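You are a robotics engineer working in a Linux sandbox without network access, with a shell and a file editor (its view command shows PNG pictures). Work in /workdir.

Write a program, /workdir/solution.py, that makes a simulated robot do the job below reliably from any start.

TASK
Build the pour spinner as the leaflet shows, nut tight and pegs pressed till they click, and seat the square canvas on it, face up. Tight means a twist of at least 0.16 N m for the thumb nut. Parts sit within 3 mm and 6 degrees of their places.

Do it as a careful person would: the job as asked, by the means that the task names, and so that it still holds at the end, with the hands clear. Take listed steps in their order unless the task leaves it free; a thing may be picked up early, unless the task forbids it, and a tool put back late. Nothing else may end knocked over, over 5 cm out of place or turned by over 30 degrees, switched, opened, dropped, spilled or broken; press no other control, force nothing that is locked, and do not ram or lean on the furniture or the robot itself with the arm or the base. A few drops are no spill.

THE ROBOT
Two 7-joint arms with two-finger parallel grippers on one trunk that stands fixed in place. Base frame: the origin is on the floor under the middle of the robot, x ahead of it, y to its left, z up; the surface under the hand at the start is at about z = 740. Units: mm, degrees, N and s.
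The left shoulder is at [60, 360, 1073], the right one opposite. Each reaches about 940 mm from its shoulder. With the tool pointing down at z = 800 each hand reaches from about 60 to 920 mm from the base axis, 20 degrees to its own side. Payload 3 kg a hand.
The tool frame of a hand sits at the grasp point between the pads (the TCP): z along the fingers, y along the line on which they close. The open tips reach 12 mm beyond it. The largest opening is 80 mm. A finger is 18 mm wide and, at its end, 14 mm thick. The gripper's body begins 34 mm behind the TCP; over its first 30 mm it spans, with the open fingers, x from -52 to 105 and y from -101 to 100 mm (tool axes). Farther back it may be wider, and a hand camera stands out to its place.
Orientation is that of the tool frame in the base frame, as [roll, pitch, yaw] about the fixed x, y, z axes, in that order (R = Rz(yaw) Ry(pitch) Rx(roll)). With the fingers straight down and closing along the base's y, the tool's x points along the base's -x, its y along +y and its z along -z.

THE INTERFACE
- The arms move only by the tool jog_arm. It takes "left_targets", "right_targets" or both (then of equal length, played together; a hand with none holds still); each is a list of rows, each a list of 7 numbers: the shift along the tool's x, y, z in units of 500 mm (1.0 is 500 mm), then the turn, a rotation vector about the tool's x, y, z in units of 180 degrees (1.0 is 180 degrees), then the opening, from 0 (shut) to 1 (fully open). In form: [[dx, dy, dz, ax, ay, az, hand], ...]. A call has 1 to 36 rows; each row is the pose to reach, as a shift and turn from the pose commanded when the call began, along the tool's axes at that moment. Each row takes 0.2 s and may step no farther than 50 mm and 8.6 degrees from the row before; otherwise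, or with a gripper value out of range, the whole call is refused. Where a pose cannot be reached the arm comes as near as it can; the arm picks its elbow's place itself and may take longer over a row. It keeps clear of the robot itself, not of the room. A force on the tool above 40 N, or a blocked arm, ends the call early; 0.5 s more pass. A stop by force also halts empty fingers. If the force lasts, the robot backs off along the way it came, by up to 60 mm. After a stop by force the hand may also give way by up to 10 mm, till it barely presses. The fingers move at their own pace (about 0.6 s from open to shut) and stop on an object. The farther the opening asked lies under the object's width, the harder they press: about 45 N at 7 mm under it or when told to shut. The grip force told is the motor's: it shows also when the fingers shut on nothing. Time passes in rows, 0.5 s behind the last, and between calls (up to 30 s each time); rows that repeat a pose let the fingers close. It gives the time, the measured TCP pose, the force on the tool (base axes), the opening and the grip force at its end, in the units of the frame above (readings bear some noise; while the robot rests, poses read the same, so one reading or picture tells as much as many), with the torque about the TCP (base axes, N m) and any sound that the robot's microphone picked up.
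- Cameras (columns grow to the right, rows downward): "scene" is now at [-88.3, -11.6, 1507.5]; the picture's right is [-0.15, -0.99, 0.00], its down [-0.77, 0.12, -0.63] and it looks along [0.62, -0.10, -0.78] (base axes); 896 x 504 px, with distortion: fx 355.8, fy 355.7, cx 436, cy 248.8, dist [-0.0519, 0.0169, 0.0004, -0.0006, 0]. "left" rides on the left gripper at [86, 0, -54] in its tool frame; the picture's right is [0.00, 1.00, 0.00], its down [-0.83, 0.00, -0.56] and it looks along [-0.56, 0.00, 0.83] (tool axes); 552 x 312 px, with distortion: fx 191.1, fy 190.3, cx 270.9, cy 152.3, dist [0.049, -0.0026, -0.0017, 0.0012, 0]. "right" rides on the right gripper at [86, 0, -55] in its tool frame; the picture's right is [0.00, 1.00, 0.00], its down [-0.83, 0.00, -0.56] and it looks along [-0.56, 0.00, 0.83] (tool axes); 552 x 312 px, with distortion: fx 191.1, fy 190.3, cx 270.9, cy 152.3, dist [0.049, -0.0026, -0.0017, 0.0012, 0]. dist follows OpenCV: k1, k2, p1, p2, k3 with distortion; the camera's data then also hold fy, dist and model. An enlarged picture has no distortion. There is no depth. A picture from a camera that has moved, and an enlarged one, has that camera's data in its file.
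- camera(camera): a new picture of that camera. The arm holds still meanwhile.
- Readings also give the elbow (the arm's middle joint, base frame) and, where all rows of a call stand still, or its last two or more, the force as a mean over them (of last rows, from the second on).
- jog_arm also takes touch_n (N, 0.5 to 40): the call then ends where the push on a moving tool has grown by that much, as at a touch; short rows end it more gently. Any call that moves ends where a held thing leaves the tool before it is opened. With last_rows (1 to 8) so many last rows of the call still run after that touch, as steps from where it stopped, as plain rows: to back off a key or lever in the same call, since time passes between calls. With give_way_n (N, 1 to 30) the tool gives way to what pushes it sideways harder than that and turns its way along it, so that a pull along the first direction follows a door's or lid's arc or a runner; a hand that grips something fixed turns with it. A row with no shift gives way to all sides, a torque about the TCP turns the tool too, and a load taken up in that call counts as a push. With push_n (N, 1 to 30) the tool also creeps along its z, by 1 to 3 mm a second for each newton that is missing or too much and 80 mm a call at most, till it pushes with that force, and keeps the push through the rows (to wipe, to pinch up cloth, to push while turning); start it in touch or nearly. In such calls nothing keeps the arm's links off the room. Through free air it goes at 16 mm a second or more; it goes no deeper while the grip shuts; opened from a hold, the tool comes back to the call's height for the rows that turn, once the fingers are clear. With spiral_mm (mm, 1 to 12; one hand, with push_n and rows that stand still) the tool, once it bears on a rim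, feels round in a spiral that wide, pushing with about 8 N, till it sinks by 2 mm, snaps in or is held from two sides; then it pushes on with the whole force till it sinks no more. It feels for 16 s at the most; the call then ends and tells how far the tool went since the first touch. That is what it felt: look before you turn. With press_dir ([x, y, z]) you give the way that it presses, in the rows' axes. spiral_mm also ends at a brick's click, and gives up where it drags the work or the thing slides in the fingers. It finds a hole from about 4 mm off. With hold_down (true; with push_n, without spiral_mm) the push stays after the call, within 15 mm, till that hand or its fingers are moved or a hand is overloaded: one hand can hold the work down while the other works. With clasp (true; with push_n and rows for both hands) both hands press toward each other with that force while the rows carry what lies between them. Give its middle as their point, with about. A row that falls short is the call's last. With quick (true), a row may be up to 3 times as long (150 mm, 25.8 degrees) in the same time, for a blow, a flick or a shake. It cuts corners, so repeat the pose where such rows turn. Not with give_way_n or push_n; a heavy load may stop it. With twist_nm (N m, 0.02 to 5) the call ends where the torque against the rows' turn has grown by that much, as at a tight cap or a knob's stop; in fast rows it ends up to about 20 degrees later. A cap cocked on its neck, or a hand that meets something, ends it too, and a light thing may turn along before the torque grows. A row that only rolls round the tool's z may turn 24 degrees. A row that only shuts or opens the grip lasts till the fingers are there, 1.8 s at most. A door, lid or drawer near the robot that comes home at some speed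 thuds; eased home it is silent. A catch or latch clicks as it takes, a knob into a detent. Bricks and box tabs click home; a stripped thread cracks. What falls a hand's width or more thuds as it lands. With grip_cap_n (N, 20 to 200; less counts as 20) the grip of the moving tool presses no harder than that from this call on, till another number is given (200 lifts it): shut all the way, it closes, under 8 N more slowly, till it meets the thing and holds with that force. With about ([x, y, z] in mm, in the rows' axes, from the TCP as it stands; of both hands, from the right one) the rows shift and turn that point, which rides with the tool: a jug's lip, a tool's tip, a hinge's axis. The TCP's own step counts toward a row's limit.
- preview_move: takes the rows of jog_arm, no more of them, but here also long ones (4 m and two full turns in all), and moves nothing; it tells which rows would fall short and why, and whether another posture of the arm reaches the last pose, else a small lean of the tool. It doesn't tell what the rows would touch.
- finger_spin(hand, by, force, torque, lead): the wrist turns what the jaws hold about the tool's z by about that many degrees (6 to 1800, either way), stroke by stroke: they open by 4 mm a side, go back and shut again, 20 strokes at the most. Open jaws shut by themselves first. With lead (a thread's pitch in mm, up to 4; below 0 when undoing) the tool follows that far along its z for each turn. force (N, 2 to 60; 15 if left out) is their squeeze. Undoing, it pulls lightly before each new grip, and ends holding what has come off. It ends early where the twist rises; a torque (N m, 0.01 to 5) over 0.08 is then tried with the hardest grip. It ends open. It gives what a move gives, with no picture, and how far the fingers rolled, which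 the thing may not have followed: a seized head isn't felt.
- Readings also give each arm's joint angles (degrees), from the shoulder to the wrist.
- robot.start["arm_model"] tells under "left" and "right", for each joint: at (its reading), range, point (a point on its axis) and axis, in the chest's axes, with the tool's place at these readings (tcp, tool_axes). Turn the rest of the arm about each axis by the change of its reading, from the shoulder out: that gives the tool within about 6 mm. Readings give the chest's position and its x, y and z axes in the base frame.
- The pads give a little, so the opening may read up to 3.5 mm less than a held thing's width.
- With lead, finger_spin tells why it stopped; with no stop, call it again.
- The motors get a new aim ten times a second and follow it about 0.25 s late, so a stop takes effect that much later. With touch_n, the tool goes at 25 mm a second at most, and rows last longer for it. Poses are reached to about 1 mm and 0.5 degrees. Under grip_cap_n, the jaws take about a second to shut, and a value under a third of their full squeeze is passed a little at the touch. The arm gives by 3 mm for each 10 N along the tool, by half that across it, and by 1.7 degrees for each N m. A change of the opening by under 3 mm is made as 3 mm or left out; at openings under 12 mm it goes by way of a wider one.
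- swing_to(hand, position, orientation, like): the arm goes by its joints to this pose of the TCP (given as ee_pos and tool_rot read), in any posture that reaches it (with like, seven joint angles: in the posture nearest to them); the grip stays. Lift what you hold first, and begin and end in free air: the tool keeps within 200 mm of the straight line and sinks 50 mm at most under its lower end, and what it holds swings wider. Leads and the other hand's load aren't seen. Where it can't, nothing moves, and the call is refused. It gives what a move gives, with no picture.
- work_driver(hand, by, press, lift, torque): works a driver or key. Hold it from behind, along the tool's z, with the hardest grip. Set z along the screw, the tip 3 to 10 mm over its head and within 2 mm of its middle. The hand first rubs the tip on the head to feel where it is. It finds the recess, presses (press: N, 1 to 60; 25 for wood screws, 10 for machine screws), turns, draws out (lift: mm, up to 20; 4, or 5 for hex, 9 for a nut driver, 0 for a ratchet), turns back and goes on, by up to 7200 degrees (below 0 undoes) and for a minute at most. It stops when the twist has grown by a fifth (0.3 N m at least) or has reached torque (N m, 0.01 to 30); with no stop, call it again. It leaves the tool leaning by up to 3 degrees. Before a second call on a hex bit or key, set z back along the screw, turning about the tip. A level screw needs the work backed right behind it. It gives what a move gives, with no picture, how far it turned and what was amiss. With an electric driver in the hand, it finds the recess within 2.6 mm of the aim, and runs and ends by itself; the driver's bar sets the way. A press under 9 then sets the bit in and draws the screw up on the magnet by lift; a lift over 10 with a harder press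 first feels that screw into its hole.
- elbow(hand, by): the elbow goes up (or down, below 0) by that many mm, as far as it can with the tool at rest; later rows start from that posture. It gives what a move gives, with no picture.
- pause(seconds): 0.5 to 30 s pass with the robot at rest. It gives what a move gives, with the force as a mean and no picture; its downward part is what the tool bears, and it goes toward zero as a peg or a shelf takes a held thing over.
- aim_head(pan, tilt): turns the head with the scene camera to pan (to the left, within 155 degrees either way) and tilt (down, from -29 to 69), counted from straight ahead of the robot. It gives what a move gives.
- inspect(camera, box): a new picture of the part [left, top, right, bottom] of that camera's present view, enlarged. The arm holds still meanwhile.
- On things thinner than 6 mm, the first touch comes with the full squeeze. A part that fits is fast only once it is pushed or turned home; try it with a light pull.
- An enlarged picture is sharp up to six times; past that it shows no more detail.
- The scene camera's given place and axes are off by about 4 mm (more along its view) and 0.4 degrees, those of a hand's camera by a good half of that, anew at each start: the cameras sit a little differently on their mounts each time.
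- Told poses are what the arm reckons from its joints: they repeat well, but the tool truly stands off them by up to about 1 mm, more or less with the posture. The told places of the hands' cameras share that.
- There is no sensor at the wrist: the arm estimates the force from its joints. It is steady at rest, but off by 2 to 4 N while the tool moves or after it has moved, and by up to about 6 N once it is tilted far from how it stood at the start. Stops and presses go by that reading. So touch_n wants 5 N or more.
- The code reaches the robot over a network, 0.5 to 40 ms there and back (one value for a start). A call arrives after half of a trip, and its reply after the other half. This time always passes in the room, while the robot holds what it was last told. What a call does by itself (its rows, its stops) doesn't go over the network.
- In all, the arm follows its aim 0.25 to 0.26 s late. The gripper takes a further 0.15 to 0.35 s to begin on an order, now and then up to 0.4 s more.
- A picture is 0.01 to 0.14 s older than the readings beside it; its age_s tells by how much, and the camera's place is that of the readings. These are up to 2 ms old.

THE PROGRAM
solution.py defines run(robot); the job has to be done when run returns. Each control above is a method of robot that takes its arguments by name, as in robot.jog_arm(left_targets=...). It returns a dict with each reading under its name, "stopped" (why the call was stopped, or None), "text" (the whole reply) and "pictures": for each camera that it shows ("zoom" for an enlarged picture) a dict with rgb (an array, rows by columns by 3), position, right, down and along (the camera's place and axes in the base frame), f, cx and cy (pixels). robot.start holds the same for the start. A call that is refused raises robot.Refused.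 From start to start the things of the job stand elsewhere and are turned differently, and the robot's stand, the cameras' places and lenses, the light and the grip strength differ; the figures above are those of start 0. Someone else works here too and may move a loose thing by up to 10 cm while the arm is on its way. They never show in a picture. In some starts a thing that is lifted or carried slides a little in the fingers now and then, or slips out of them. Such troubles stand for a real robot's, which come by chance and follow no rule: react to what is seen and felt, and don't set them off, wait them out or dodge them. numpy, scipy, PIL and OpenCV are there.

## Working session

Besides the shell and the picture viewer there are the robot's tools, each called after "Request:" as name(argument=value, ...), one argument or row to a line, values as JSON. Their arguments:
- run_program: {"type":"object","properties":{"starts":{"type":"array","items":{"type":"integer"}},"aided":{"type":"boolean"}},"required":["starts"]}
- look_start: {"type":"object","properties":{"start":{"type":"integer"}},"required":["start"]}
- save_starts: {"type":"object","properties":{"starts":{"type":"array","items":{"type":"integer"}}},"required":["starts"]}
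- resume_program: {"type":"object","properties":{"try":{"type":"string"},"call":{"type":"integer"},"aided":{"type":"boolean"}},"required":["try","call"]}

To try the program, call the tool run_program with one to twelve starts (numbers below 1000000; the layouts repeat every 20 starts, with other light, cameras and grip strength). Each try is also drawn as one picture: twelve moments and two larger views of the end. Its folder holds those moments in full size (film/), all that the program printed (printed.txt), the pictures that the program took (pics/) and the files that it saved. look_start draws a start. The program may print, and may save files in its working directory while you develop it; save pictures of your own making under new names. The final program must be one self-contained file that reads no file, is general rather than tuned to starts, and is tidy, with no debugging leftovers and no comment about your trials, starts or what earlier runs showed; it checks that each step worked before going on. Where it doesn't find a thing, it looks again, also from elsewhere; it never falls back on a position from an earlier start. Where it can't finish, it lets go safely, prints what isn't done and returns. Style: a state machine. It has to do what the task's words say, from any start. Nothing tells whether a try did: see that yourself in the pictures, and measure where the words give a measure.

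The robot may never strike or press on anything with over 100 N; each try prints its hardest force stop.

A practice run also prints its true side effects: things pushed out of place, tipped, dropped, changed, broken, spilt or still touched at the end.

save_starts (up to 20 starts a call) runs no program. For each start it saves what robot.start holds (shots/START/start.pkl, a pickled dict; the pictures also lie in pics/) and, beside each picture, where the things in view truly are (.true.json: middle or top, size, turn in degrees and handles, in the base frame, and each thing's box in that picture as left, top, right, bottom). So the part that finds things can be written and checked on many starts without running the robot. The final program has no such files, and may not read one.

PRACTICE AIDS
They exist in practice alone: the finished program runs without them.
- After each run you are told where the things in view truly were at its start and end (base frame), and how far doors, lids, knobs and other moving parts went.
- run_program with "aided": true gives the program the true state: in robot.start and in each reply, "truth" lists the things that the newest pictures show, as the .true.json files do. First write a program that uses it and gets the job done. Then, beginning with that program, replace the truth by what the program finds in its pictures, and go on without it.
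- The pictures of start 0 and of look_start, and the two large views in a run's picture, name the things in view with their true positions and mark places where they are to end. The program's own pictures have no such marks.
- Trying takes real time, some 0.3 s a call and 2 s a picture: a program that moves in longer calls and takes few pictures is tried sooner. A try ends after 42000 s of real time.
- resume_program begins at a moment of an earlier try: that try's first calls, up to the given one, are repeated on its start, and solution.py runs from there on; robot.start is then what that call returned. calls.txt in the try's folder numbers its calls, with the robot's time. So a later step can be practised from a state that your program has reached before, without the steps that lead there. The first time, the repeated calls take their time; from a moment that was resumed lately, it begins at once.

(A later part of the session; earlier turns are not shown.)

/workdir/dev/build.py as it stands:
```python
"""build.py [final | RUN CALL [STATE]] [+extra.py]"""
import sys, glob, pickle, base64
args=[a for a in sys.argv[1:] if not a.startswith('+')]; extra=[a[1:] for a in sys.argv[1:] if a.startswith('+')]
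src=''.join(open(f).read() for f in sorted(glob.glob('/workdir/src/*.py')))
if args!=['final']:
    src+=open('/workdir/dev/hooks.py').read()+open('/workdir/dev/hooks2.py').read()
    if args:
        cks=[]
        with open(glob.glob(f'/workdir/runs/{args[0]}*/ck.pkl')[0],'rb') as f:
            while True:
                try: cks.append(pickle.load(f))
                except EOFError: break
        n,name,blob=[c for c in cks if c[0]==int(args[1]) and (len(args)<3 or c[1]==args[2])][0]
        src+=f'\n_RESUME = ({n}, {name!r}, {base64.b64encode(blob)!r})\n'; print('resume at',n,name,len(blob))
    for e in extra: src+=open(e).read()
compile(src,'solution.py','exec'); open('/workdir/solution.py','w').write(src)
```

```bash
cd /workdir && cat src/55_bench.py src/58_plan.py
```

```text
# ------------------------------------------------------------------ what stands on the bench

TERRAIN_CELL = PLAN_CELL / 2

# Where the spinner's parts are looked for, from the base. Another kit lies farther to the left.
AREA_START, AREA_END = vec(-380, -620, 0), vec(200, 380, 120)

# What it costs a plan to have no more than so many mm of room round the hand.
ROOM_COSTS = {22: 0.0, 14: 0.5, 8: 2.0, 4: 6.0, 2: 14.0}


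class Thing:
    """A stray part lies askew or in a tight place, and has to be laid out in the open before it is fitted."""

    def __init__(self, kind, pose, stray=False):
        self.kind, self.shape, self.pose, self.stray = kind, SHAPES[kind], pose, stray

    @property
    def corners(self):
        return self.pose(self.shape.corners)

    @property
    def middle(self):
        return self.pose(self.shape.middle)


def shape_of(things, frame=Pose()):
    """Several things as one shape in a frame."""
    shape = Shape()
    for thing in things:
        shape.add(thing.shape, frame.inv() @ thing.pose)
    return shape


def cells_of(points):
    last = (PLAN_END - PLAN_START) / TERRAIN_CELL - 1
    return np.clip(np.round((points[:, :2] - PLAN_START) / TERRAIN_CELL), 0, last).astype(np.int32)


def widen(heights, margin):
    side = 2 * round(margin / TERRAIN_CELL) + 1
    return cv2.dilate(heights, cv2.getStructuringElement(cv2.MORPH_ELLIPSE, (side, side)))


def heights_with(heights, things):
    for thing in things:
        for corners in map(thing.pose, thing.shape.hulls):
            outline = cv2.convexHull(np.ascontiguousarray(cells_of(corners)[:, ::-1]))
            heights = np.maximum(heights, cv2.fillConvexPoly(np.zeros_like(heights), outline, corners[:, 2].max()))
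    return heights


class Terrain:
    """A map of the heights to keep above."""

    def __init__(self, heights):
        self.widened = {0: heights}

    def lift(self, points, margin):
        """How far the points must rise to be over all that lies within margin mm of them."""
        if margin not in self.widened:
            self.widened[margin] = widen(self.widened[0], margin)
        return float((self.widened[margin][tuple(cells_of(points).T)] - points[:, 2]).max())

    def crowding(self, points):
        margins = takewhile(lambda margin: self.lift(points, margin) <= 0, sorted(ROOM_COSTS))
        return min(map(ROOM_COSTS.get, margins), default=math.inf)


class Bench:
    """The base, the parts fitted to it, the loose parts and all else that is in the way."""

    def __init__(self, base):
        self.base, self.rest, self.leaflet = Thing("base", base), None, None
        self.z = base.p[2]
        self.grid = plan_grid(self.z, TERRAIN_CELL)
        self.clutter = np.float32(self.grid[..., 2])
        self.fitted, self.loose = [], []

    @property
    def fixtures(self):
        return [thing for thing in (self.base, self.rest) if thing]

    @property
    def cross(self):
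        return [thing for thing in self.fitted if thing.kind in ARMS]

    def stock(self, kind):
        return [thing for thing in self.loose if thing.kind == kind]

    def set_clutter(self, carved):
        """Keeps those carved heights that no known thing accounts for, and adds the leaflet's slope.

        The map's left edge stands for all that may lie beyond it.
        """
        heights = cv2.resize(carved, self.clutter.shape[::-1], interpolation=cv2.INTER_NEAREST)
        known = widen(heights_with(np.zeros_like(heights), self.fixtures + self.loose), 14) > 0
        heights[self.grid[..., 0] < self.base.pose.p[0] - 270] = 0
        count, labels = cv2.connectedComponents(np.uint8(heights > 0))
        explained, unexplained = (np.bincount(labels[(heights > 20) & cells], minlength=count)
                                  for cells in (known, ~known))
        foreign = unexplained > np.maximum(40, 0.3 * explained)
        heights = np.where(foreign[labels] & ~known, np.maximum(heights, 25), 0)
        depth, across, _ = np.moveaxis(self.leaflet.pose.inv()(self.grid), -1, 0)
        heights[(depth > -12) & (np.abs(across) < LEAFLET_HALF_WIDTH + 20)] = 0
        board = (depth > -1) & (np.abs(across) < LEAFLET_HALF_WIDTH + 6)
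        heights[board] = np.minimum(5 + depth[board] / math.tan(math.radians(LEAFLET_LEAN)), TALLEST)
        heights[:, -1] = TALLEST
        self.clutter = np.float32(self.z + heights)

    def lookalikes(self, kind):
        """The known things that a picture could mistake for a further part of a kind."""
        return shape_of([self.leaflet] + [thing for thing in self.fitted + self.loose
                                          if thing.kind == kind or {thing.kind, kind} <= set(GREY_KINDS)])

    def vacant(self, points):
        """Which of the points lie in the work area, and in nothing that is known to be there."""
        offsets = points - self.base.pose.p
        return (((offsets > AREA_START) & (offsets < AREA_END)).all(1)
                & (points[:, 2] > self.clutter[tuple(cells_of(points).T)])
                & ~shape_of(self.fixtures + self.fitted + self.loose).contains(points, 2))

    def move_base(self, place):
        by = (place - self.base.pose.p) * (1, 1, 0)
        for thing in [self.base] + self.fitted:
            thing.pose = thing.pose.shifted(by)

    def rides(self, thing):
        """Whether a loose part lies up on the spinner."""
        offset = thing.middle - self.base.pose.p
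        return thing.kind != "canvas" and offset[2] > SPINDLE_FOOT + 4 and norm(offset[:2]) < STUD_REACH + 15

    def spin(self, degrees):
        riders = [thing for thing in self.loose if self.rides(thing) and thing.middle[2] > self.z + SEATS["peg"]]
        for thing in self.fitted + riders:
            thing.pose = thing.pose.turned(turn(UP * degrees), self.base.pose.p)

    def terrain(self, without=None, also=()):
        things = [thing for thing in self.fixtures + self.fitted + self.loose if thing is not without]
        return Terrain(heights_with(self.clutter, things + list(also)))

    def ground(self, without):
        """The terrain less the cross and the canvas, under which a small part passes."""
        low = [thing for thing in self.loose if thing is not without and thing.kind != "canvas"]
        return Terrain(heights_with(self.clutter, self.fixtures + low))

    def room(self, terrain):
        """Over each cell, how far it is to the nearest thing; below zero within a thing."""
        free = terrain.widened[0] < self.z + 1
        return TERRAIN_CELL * (ndimage.distance_transform_edt(free) - ndimage.distance_transform_edt(~free))

    def free_spots(self, terrain, shoulder):
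        """The roomiest places, clear of the spinner, at a handy distance from a shoulder."""
        from_base, from_shoulder = (np.linalg.norm((self.grid - point)[..., :2], axis=2)
                                    for point in (self.base.pose.p, shoulder))
        merit = np.minimum(self.room(terrain), from_base - 125).clip(None, 85)
        merit -= 0.12 * np.abs(from_shoulder - 540) + 0.06 * from_base
        ahead, left, _ = np.moveaxis(self.grid - self.base.pose.p, -1, 0)
        merit[(ahead < -290) | (ahead > 60) | (left < -400) | (left > 260)] = -math.inf
        spots = []
        for _ in range(7):
            spots.append(self.grid.reshape(-1, 3)[merit.argmax()])
            merit[np.linalg.norm(self.grid - spots[-1], axis=2) < 70] = -math.inf
        return spots


# ------------------------------------------------------------------ choosing grasps

# Ways to take a part and to push it. Release is where to set it down again, or None if it can be fitted as held.
# Tuck is the last bit of the way in, which goes along the fingers, so that they get under what overhangs.
Plan = namedtuple("Plan", "cost arm grasp tuck width release")
Stroke = namedtuple("Stroke", "cost arm start tuck end")

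HOVER, PAD_MIDDLE, FINGERTIP, JAW_PLAY, SHALLOW_GRASP = 55.0, 3.0, 12.0, 11.0, 5.5
CAMERA_DOWN, CAMERA_UP = -32, 47
PITCHES = [(0, pitch, 0) for pitch in (0, -12, 12, -24, 24, CAMERA_DOWN, 38, CAMERA_UP)]
ROLLS = [(roll, 0, 0) for roll in (-14, 14, -24, 24)]
GRIP_HEIGHTS = {"ring": 6.0, "nut": 7.0, "hub": 12.0, "peg": 11.0, "blue arm": 8.0, "orange arm": 8.0}
TUCKS, HEADROOM = (0, 30), REST_TOP - 3
SELF_RIGHTING, ARM_ROLL = 21.0, 58.0
DETOUR_COST, HELPER_COST = 10.0, 3.0


def holds(part):
    """Where the pads can close on a part: a cost, the point and the hand's yaw."""
    pose, point = part.pose, part.pose(UP * GRIP_HEIGHTS[part.kind])
    if part.kind in ARMS:
        return [(cost, point + side * offset * pose.R[:, 0], bearing(side * pose.R[:, 0]))
                for side in (1, -1) for offset, cost in ((40, 0), (52, 1), (66, 3), (-40, 3), (-60, 5))]
    if 45 < pose.tilt < 155:
        yaw = bearing(pose.R[:, 2])
        ways = ((0, point, yaw), (0, point, yaw + 180), (4, part.middle, yaw + 90), (4, part.middle, yaw + 270))
        slants = ((0, 0), (-22, 0), (22, 0), (0, -6), (0, 6)) if part.stray else ((0, 0),)
        return [(cost + abs(skew) / 8 + abs(aside) / 2, place + aside * heading(yaw), yaw + skew)
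                for (cost, place, yaw), (skew, aside) in product(ways, slants)]
    return [(0, point, pose.yaw + spin) for spin in range(0, 360, 90 if part.kind == "hub" else 15)]


def clear_of_bench(tool, opening, z):
    return tool.raised(max(0.0, z + 1.8 - tool(hand_cloud(opening))[:, 2].min()))


def twist_cost(arm, start, goal):
    yaw = arm.chain.attitude(goal)[0]
    return max(0.0, abs(yaw - arm.chain.easy_yaw(goal.p)) - 90) / 30 + abs(yaw - arm.chain.attitude(start)[0]) / 120


def reach_cost(arm, joints, tool, terrain):
    """What it costs to come down to a pose from a posture, and the posture that the arm then has."""
    postures = arm.chain.follow(joints, tool.raised(HOVER), tool)
    if postures is None:
        return math.inf, None
    _, points, axes = arm.chain.forward(postures[-1])
    wrist = points[5] + np.outer((-70, 0, 70), axes[5])
    slack = min(map(arm.chain.slack, postures[len(postures) // 3:]))
    if slack < 3 or max(terrain.lift(wrist - 62 * UP, 22), terrain.lift(wrist - 35 * UP, 56)) > 0:
        return math.inf, None
    return max(0.0, 20 - slack) / 4, postures[-1]


def cheapest(options, finish):
    """The best of options, each led by a cost to which finish(option) may only add."""
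    best = None
    for option in sorted(options, key=lambda option: option[0]):
        if option[0] >= (math.inf if best is None else best[0] - 0.3):
            break
        finished = finish(option)
        if finished[0] < (math.inf if best is None else best[0]):
            best = finished
    return best


class Planner:
    """Chooses how to take or push one part, and where to set it down if it cannot be fitted straight away."""

    def __init__(self, bench, part, fitter, also=()):
        self.bench, self.part, self.fitter = bench, part, fitter
        self.terrain, self.ground = bench.terrain(part, also), bench.ground(part)

    @cached_property
    def spots(self):
        return self.bench.free_spots(self.terrain, self.fitter.chain.shoulder)

    def crowding(self, tool, opening, tuck):
        hand = tool(hand_cloud(opening))
        cost = self.terrain.crowding(hand - tuck * tool.R[:, 2])
        if tuck and cost < math.inf:
            high = hand[:, 2] > self.bench.z + HEADROOM
            return 3 + max(cost, self.terrain.crowding(hand[high]), self.ground.crowding(hand))
        return cost

    def righting(self, grip):
        """The lean of the hand that stands a held part up, or lays an upturned one on its side, or None.

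        It comes with the angle that is left for the part to fall through.
        """
        def tilt(lean):
            return (Pose(R=fingers_down(0) @ turn(lean)) @ grip).tilt

        if self.part.kind in ARMS and self.part.pose.tilt > 60:
            return min((tilt(lean), lean) for lean in ((-ARM_ROLL, 0, 0), (ARM_ROLL, 0, 0)))
        for goal in (0, 90) if self.part.pose.tilt > 120 else (0,):
            off, pitch = min((abs(tilt((0, pitch, 0)) - goal), pitch) for pitch in range(CAMERA_DOWN, CAMERA_UP + 1))
            if off < SELF_RIGHTING:
                return off, (0, pitch, 0)
        return None

    def release(self, arm, joints, grasp, grip, width):
        """The cost of the best pose for setting the held part down, and that pose."""
        righting, options = self.righting(grip), []
        held = Pose(R=fingers_down(0) @ turn(righting[1])) if righting else grasp
        body = np.vstack([hand_cloud(width + 2 * JAW_PLAY), grip(self.part.shape.cloud)])
        for spin in range(0, 360, 20):
            tool = held.turned(turn(UP * spin))
            part = tool @ grip
            foot = vec(*part(self.part.shape.middle)[:2], part(self.part.shape.corners)[:, 2].min() - 0.3)
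            tool = clear_of_bench(tool.shifted(-foot), width, 0)
            for rank, spot in enumerate(self.spots):
                pose = tool.shifted(spot)
                cost = 0.4 * rank + self.terrain.crowding(pose(body)) + twist_cost(arm, grasp, pose)
                if part.tilt > 45:
                    off = wrap(bearing(part.R[:, 2]) - bearing(self.fitter.chain.shoulder - spot))
                    cost += max(0.0, abs(off) - 40) / 10
                options.append((cost, pose))
        best = cheapest(options, lambda option: (option[0] + reach_cost(arm, joints, option[1], self.terrain)[0],
                                                 option[1]))
        return best or (math.inf, None)

    def grasps(self):
        """The poses in which the hand has room to take the part: a cost, the pose, the tuck and the width."""
        cloud, stray = self.part.pose(self.part.shape.cloud), self.part.stray
        floor = max(self.bench.z, cloud[:, 2].min()) if stray else self.bench.z
        for (cost, point, yaw), lean in product(holds(self.part), PITCHES + ROLLS * stray):
            between_pads = cloud[np.abs((cloud - point) @ heading(yaw)) < 17]
            R, width = fingers_down(yaw) @ turn(lean), round(np.ptp(between_pads @ heading(yaw + 90)))
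            deep = clear_of_bench(Pose(point - PAD_MIDDLE * R[:, 2], R), width + JAW_PLAY, floor)
            crowding, rise, tuck = min((self.crowding(deep.raised(rise), width + JAW_PLAY, tuck) + rise, rise, tuck)
                                       for rise, tuck in product((0, SHALLOW_GRASP), TUCKS[:1 + stray]))
            if crowding < math.inf and deep.raised(rise).inv()(point)[2] < FINGERTIP - 2:
                yield cost + crowding + abs(lean[0]) / 4, deep.raised(rise), tuck, width

    def plan(self, arms, shift, dislike):
        """The best plan, or None. With shift, the part is set down elsewhere in any case."""
        options, tilt = [], self.part.pose.tilt
        for (cost, grasp, tuck, width), arm in product(self.grasps(), arms):
            cost += dislike(grasp) + twist_cost(arm, arm.aim, grasp) + HELPER_COST * (arm is not self.fitter)
            lean = 180 - grasp.tilt
            direct = tilt < 4 and lean < 1 and arm is self.fitter and not shift
            righting = tilt > 45 and self.righting(grasp.inv() @ self.part.pose)
            if righting:
                cost += max(0.0, righting[0] - 11) / 6
            elif not direct:
                cost += DETOUR_COST + lean / 20
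            options.append((cost, arm, grasp, tuck, width, direct))
        return cheapest(options, self.finish)

    def finish(self, option):
        cost, arm, grasp, tuck, width, direct = option
        strain, joints = reach_cost(arm, arm.joints, grasp, self.terrain)
        if direct or joints is None:
            return Plan(cost + strain, arm, grasp, tuck, width, None)
        further, release = self.release(arm, joints, grasp, grasp.inv() @ self.part.pose, width)
        return Plan(cost + strain + max(0.0, further - 2), arm, grasp, tuck, width, release)

    def behind(self, way):
        """The poses in which the shut fingers stand just behind the part, each with a cost."""
        part, hand, across = self.part, hand_cloud(0), np.cross(UP, way)
        cloud, everything = part.pose(part.shape.cloud), self.bench.terrain()
        for aside in (0, -0.22, 0.22):
            lane = part.middle + across * aside * np.ptp(cloud @ across)
            rear = cloud[np.abs((cloud - lane) @ across) < 14]
            rear = rear[rear @ way < (rear @ way).min() + 10]
            lane += way * ((rear - lane) @ way).min() + UP * (rear[:, 2].mean() - lane[2])
            for yaw, lean in product(range(0, 360, 30), PITCHES + ROLLS):
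                tool = Pose(lane, fingers_down(bearing(way) + yaw) @ turn(lean)).backed(FINGERTIP / 2)
                for rise in (0, SHALLOW_GRASP):
                    start = clear_of_bench(tool, 0, self.bench.z + 1).raised(rise)
                    low = start(hand)[(hand[:, 2] > -20) & (start(hand)[:, 2] < rear[:, 2].max() + 2)]
                    if low[:, 2].min(initial=math.inf) < rear[:, 2].max() - 6:
                        start = start.shifted(-way * (((low - lane) @ way).max() + 5))
                        if everything.lift(start(hand[hand[:, 2] < -30]), 0) <= 0:
                            yield 12 * abs(aside) + rise / 3 + norm(lean) / 20 + abs(wrap(yaw, 90)) / 20, start

    def stroke(self, arms, yaws, lengths):
        """The best push, by one of the bearings and lengths, that brings the part toward open bench; or None."""
        def finish(stroke):
            crowding = max(self.crowding(stroke.start.toward(stroke.end, k / 8), 0, stroke.tuck) for k in range(9))
            strain = crowding < math.inf and sum(reach_cost(stroke.arm, stroke.arm.joints, pose, self.terrain)[0]
                                                 for pose in (stroke.start, stroke.end))
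            return stroke._replace(cost=stroke.cost + crowding / 3 + strain)

        room, options = self.bench.room(self.terrain), []
        for way, length in product(map(heading, yaws), lengths):
            if all(self.ground.lift(self.part.corners + way * along, 0) < 5 for along in np.arange(length, 8, -12)):
                cramped = (80 - min(80, room[tuple(cells_of(np.array([self.part.middle + way * length]))[0])])) / 5
                options += [Stroke(cramped + cost + twist_cost(arm, arm.aim, start), arm, start, tuck,
                                   start.shifted(way * (length + 5)))
                            for (cost, start), tuck in product(self.behind(way), TUCKS)
                            if self.crowding(start, 0, tuck) < math.inf for arm in arms]
        return cheapest(options, finish)


# The canvas is pinched at its -x edge, with one finger under it. Hold is the hand's pose in the canvas's frame.
# The hand goes from beside that edge to where its lower finger is under it, and on to where it pinches.
# Slant is the share of that way in which it moves along its fingers, like a shovel, rather than along the canvas.
Scoop = namedtuple("Scoop", "cost canvas hold slant beside under pinch", defaults=[0, None, None, None])


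def edge_hold(along, flip):
    axes = np.array([[0.0, 0, 1], [1, 0, 0], [0, 1, 0]]) @ turn(UP * flip)
    return Pose((11 - CANVAS_HALF, along, CANVAS_THICKNESS / 2), axes)


def edges_of(canvas):
    """The canvas's frame for each of its edges, with a cost. The handiest edge is the one to the right."""
    frames = [canvas @ level((0, 0, 0), spin) for spin in range(0, 360, 90)]
    return [(abs(wrap(frame.yaw - 80)) / 15, frame) for frame in frames]


def plan_scoop(arm, options, support, terrain):
    """The best of several ways to take the canvas off the points support, or to lay it on them; or None.

    The hand is too deep to lie level with the canvas. So it dips as far as it has to,
    and the pinched canvas is tipped up about the far end of its support.
    """
    def finish(scoop):
        def dips(pose, about):
            return (pose.turned(turn(angle * canvas.R[:, 1]), canvas(about)) for angle in np.arange(3, 55, 0.5))

        def beside(hand):
            return hand.shifted(-33 * (scoop.slant * hand.R[:, 2] + (1 - scoop.slant) * canvas.R[:, 0]))

        def clear(opening, *hands):
            return all(terrain.lift(hand(hand_cloud(opening)), 2) < -2.5 for hand in hands)

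        canvas, flat, gap = scoop.canvas, scoop.canvas @ scoop.hold, 4.0
        gaping = flat.shifted(canvas.R[:, 2] * ((WIDE_OPEN - CANVAS_THICKNESS) / 2 - gap))
        pivot = min(CANVAS_HALF, canvas.inv()(support)[:, 0].max())
        under = next((hand for hand in dips(gaping, (5 - CANVAS_HALF, 0, -gap))
                      if clear(WIDE_OPEN, hand, beside(hand))), None)
        pinch = under and next((hand for hand in dips(flat, (pivot, 0, 0)) if clear(CANVAS_THICKNESS, hand)), None)
        if pinch is None:
            return scoop._replace(cost=math.inf)
        strain = max(reach_cost(arm, arm.joints, pose, terrain)[0] for pose in (beside(under), pinch))
        steepness = max(0.0, 52 - angle_between(under.R[:, 2], -UP)) / 4
        return scoop._replace(cost=scoop.cost + strain + steepness, beside=beside(under), under=under, pinch=pinch)

    return cheapest(options, finish)
```

```bash
cd /workdir && cat src/00_head.py src/50_arm.py src/46_bulk.py
```

```text
"""Builds the pour spinner from its kit and seats the square canvas on it."""

import math
from collections import Counter, namedtuple
from contextlib import suppress
from enum import Enum, auto
from functools import cached_property, lru_cache
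from itertools import product, takewhile

import cv2
import numpy as np
from scipy import ndimage
from scipy.spatial import ConvexHull
from scipy.spatial.transform import Rotation


# ------------------------------------------------------------------ the robot

BENCH_GUESS, WIDE_OPEN = 740.0, 80.0


class Trouble(Exception):
    """A step did not work out."""


class Eye:
    """A camera. It learns the bench's colour from its first wide picture."""

    def __init__(self, robot, name):
        self.robot, self.name = robot, name
        self.lens = robot.start["pictures"][name]
        self.bench_tint = None

    def look_wide(self):
        self.lens = self.robot.camera(camera=self.name)["pictures"][self.name]
        view = self.view_of(self.lens)
        if self.bench_tint is None:
            tints, shown = view.plan(view.tint, plan_grid(BENCH_GUESS)[25:125, 70:270])
            self.bench_tint = view.bench_tint = np.median(tints[shown], axis=0)
        return view

    def look_at(self, points, margin):
        box = View(self.lens, self.camera).box(points, margin)
        return self.view_of(self.robot.inspect(camera=self.name, box=box)["pictures"]["zoom"])


class Head(Eye):
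    def __init__(self, robot):
        super().__init__(robot, "scene")
        self.correction = Pose()

    @property
    def camera(self):
        return self.correction @ camera_pose(self.lens)

    def view_of(self, picture):
        return View(picture, self.correction @ camera_pose(picture), self.bench_tint)

    def agree(self, seen, known):
        """Corrects the camera's place by a thing whose pose a hand has measured."""
        self.correction = known @ seen.inv() @ self.correction


class Arm(Eye):
    """One arm with its gripper and camera. Its aim is the pose last commanded, its pose the one measured."""

    def __init__(self, robot, name):
        super().__init__(robot, name)
        chest = Pose(robot.start["chest position"], turn(turn_of(np.transpose(robot.start["chest axes"]))))
        self.chain = Chain(robot.start["arm_model"][name], chest)
        self.held_width, self.heard = None, ""
        self.read(robot.start)
        self.aim, self.opening = self.pose, WIDE_OPEN
        self.mount = self.pose.inv() @ camera_pose(self.lens)
        self.calibrated = False
        self.parking = Pose(self.chain.shoulder * (1, 1.4, 1) + (330, 0, 0), fingers_down(0))

    def read(self, reply):
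        position, angles, force, moment, joints, self.width = (
            reply[f"{self.name}_{key}"] for key in ("ee_pos", "tool_rot", "ft_force", "moment", "joint angles", "width"))
        self.pose = Pose(position, Rotation.from_euler("xyz", angles, degrees=True).as_matrix())
        self.force, self.moment, self.joints = vec(*force), vec(*moment), vec(*joints)
        self.stopped, self.fell_short = reply["stopped"], "out of reach" in reply["text"]
        self.heard += reply["text"]

    def command(self, control, **arguments):
        """Runs one of the robot's own routines on this arm."""
        reply = getattr(self.robot, control)(hand=self.name, **arguments)
        self.read(reply)
        self.aim = self.pose
        return reply

    def jog(self, poses, openings=None, **options):
        openings = [self.opening] * len(poses) if openings is None else openings
        steps = [self.aim.inv() @ pose for pose in poses]
        rows = [[float(value) for value in (*step.p / 500, *turn_of(step.R) / 180, opening / WIDE_OPEN)]
                for step, opening in zip(steps, openings)]
        self.read(self.robot.jog_arm(**{f"{self.name}_targets": rows}, **options))
        self.aim = self.pose if self.stopped or self.fell_short else poses[-1]
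        self.opening = openings[-1]
        if self.held_width and (self.width < self.held_width - 8 or "left the tool" in (self.stopped or "")):
            self.held_width = None
            raise Trouble("the part slipped out of the fingers")

    def follow(self, path, step, swing=8.0, **options):
        """Goes straight through poses, step mm or swing degrees a row, till the end or a stop."""
        poses = [self.aim]
        for pose in path:
            last = poses[-1]
            distance, angle = last.gap(pose)
            count = max(1, math.ceil(max(distance / step, angle / swing)))
            poses += [last.toward(pose, k / count) for k in range(1, count + 1)]
        batch = []
        for pose, following in zip(poses[1:], poses[2:] + [None]):
            batch.append(pose)
            if following is None or len(batch) == 36 or self.aim.gap(following)[1] > 120:
                self.jog(batch, **options)
                batch = []
                if self.stopped:
                    break

    def move(self, *path, step=40.0):
        self.follow(path, step)
        if self.stopped or self.pose.gap(path[-1])[0] > 10:
            raise Trouble(f"the {self.name} arm did not get through: {self.stopped or 'out of reach'}")

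    def feel(self, *path, step=3.0, force=6):
        """Moves gently till it touches something. Tells how far from the end that was."""
        self.follow(path, step, swing=2.0, touch_n=force)
        return self.pose.gap(path[-1])[0]

    def home_in(self, pose, point, tolerance):
        """Comes straight down onto a pose. The joints stick, so a miss at a point of the tool takes a new approach."""
        aim = pose
        self.move(aim.raised(6), step=10)
        for _ in range(4):
            self.jog([aim.raised(rise) for rise in (6, 6, 5, 4, 3, 2, 1, 0, 0)])
            miss = (pose(point) - self.pose(point)) * (1, 1, 0)
            if norm(miss) < tolerance:
                break
            aim = aim.shifted(0.8 * miss)

    def rub(self, radius):
        """Bears lightly on a rim and circles outward, so that the held part catches in its hole."""
        start = self.aim.raised(-1.5)
        self.jog([start.shifted(radius * share * heading(1200 * share)) for share in np.linspace(0, 1, 36)])
        self.jog([Pose(self.pose.p, start.R)])

    def spin(self, degrees, **options):
        """Turns a nut stroke by stroke, and comes back with open fingers.

        Tells how far the fingers rolled, and whether the twist stopped them.
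        """
        start, wrist, self.held_width = self.pose, self.joints[6], None
        reply = self.command("finger_spin", by=degrees, lead=math.copysign(THREAD_PITCH, degrees), **options)
        self.opening = round(self.width)
        if self.stopped and "twist" not in self.stopped:
            raise Trouble(f"the nut cannot be turned: {self.stopped}")
        axis = self.chain.forward(self.joints)[2][6]
        self.move(*(self.aim.turned(turn(axis * angle)) for angle in np.linspace(0, wrist - self.joints[6], 5)))
        self.move(start.at_height(min(self.aim.p[2], start.p[2])))
        return reply["fingers rolled"], bool(reply["stopped"])

    def grip(self, narrowest, widest):
        self.jog([self.aim], [0])
        if not narrowest < self.width < widest:
            raise Trouble("the fingers did not close on the part")
        self.held_width = self.width

    def open(self, opening, rows=1):
        openings = np.linspace(min(self.width, opening), opening, rows + 1)[1:].clip(0, WIDE_OPEN)
        self.held_width = None
        self.jog([self.aim] * rows, openings)

    def settle(self):
        """Comes to rest in free air, where the measured pose tells what is commanded."""
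        self.read(self.robot.pause(seconds=0.5))
        distance, angle = self.aim.gap(self.pose)
        self.aim = self.aim.toward(self.pose, 1.0 if distance > 1.5 or angle > 0.6 else 0.6)

    def straighten(self):
        """High over the bench: returns to the arm's natural posture if it has drifted from it."""
        natural = self.chain.follow(self.chain.zero, self.aim)
        if natural and np.abs(natural[-1] - self.joints).max() > 25:
            self.command("swing_to", position=self.aim.p.tolist(), like=natural[-1].tolist(),
                         orientation=Rotation.from_matrix(self.aim.R).as_euler("xyz", degrees=True).tolist())

    @property
    def camera(self):
        return self.pose @ self.mount

    def view_of(self, picture):
        self.pose = Pose(self.pose.p, camera_pose(picture).R @ self.mount.R.T)
        fingers = Shape()
        for box in finger_boxes(self.width):
            fingers.block(*box, edges="")
        return View(picture, self.camera, self.bench_tint, Shape().add(fingers, self.pose))

    def calibrate(self):
        """Corrects the camera's place on the hand by where it sees the finger pads."""
        pads = pads_shape(self.width)
        view = View(self.look_at(self.pose(pads.points), 10).picture, self.mount)
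        fit = refine_any(pads, map(Pose, product((0, -5, 5), repeat=3)), [view], UNTURNED, enough=0.9)
        if fit.score > 0.8:
            self.mount, self.calibrated = fit.pose.inv() @ self.mount, True


class Bulk:
    """Where, in a box of space, several pictures agree on a part's colour. It finds a part however it lies.

    A picture speaks against the cells through which it sees the bare bench, and says
    nothing where it looks at the shape lookalikes.
    """

    def __init__(self, views, kind, shade, lookalikes, low, high, cell):
        self.views, self.shape, self.low, self.cell = views, SHAPES[kind], low, cell
        self.weights = [3.0 * view.mask(kind, shade) - view.mask("bench") - 1 for view in views]
        self.random = np.random.default_rng(0)
        self.grid = np.stack(np.meshgrid(*(np.arange(*ends, cell) for ends in zip(low, high)), indexing="ij"), -1)
        points = self.grid.reshape(-1, 3)
        votes = np.zeros(len(points))
        for view in views:
            eye, coloured = view.pose.p, view.shows(kind, points, shade)
            hits = points[coloured]
            coloured[coloured] = view.sees(hits) & ~lookalikes.hides(3 * hits - 2 * eye, eye, -3)
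            votes += coloured - 2.0 * view.shows("bench", points)
        self.votes = votes.reshape(self.grid.shape[:3])

    def clumps(self, possible):
        """The middles of the clumps that could be the part, the likeliest first."""
        agreed = self.votes >= 2
        agreed[agreed] = possible(self.grid[agreed])
        labels, _ = ndimage.label(agreed)
        labels, points, weights = labels[agreed], self.grid[agreed], (self.votes[agreed] - 1) ** 2
        totals = np.bincount(labels, weights, minlength=1)
        return [np.average(points[labels == label], 0, weights[labels == label])
                for label in np.argsort(-totals) if totals[label] * self.cell ** 3 > 60 * self.shape.radius]

    def filling(self, middle, count=200):
        """The pose near a point in which the part fills the bulk best."""
        random, shape = self.random, self.shape
        field = ndimage.gaussian_filter(self.votes.clip(-2, None), 1.0)
        points = random.choice(shape.cloud, 150) - shape.middle
        places, merits = np.tile(middle, (count, 1)), np.full(count, -math.inf)
        turns = Rotation.from_quat(random.normal(size=(count, 4))).as_matrix()
        for spread in np.geomspace(0.5, 0.02, 80):
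            new_places = places + random.normal(size=(count, 3)) * spread * shape.radius / 2
            new_turns = Rotation.from_rotvec(random.normal(size=(count, 3)) * spread).as_matrix() @ turns
            cells = (points @ new_turns.transpose(0, 2, 1) + new_places[:, None] - self.low) / self.cell
            new_merits = ndimage.map_coordinates(field, np.moveaxis(cells, -1, 0), order=1, cval=-2).mean(1)
            better = new_merits > merits
            places[better], turns[better], merits[better] = new_places[better], new_turns[better], new_merits[better]
        best = merits.argmax()
        return Pose(places[best] - turns[best] @ shape.middle, turns[best])

    def coverings(self, start):
        """From each quarter turn of a pose: the pose whose outlines cover most of the colour and least else."""
        def merit(pose):
            return sum(np.sum(window.silhouette(shape, pose) * weight) for window, weight in zip(windows, weights))

        random, shape, centre = self.random, self.shape, self.shape.cloud.mean(0)
        windows = [Window(view, view.project(start(centre)), 1.7 * shape.radius * view.scale(start(centre)))
                   for view in self.views]
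        weights = list(map(Window.cut, windows, self.weights))
        for quarter_turn in Rotation.create_group("O").as_matrix():
            pose = start.turned(start.R @ quarter_turn @ start.R.T, start(centre))
            best = merit(pose)
            for spread in np.geomspace(1, 0.1, 150):
                shift, spin = spread * random.normal(size=(2, 3)) * (random.random((2, 3)) < 0.4)
                moved = pose.turned(turn(pose.R @ (20 * spin)), pose(centre)).shifted(3 * shift)
                if (gained := merit(moved)) > best:
                    pose, best = moved, gained
            yield pose

    def fit(self, middle):
        fit = refine_any(self.shape, self.coverings(self.filling(middle)), self.views, ANYWHERE)
        return refine_any(self.shape, around(fit.pose, 2 * self.cell), self.views, ANYWHERE)
```

```bash
cd /workdir && python3 dev/build.py +dev/under.py && python3 -m pyflakes solution.py | head; cp -r src dev/src_027
```

```text
python3.13: No module named pyflakes
```

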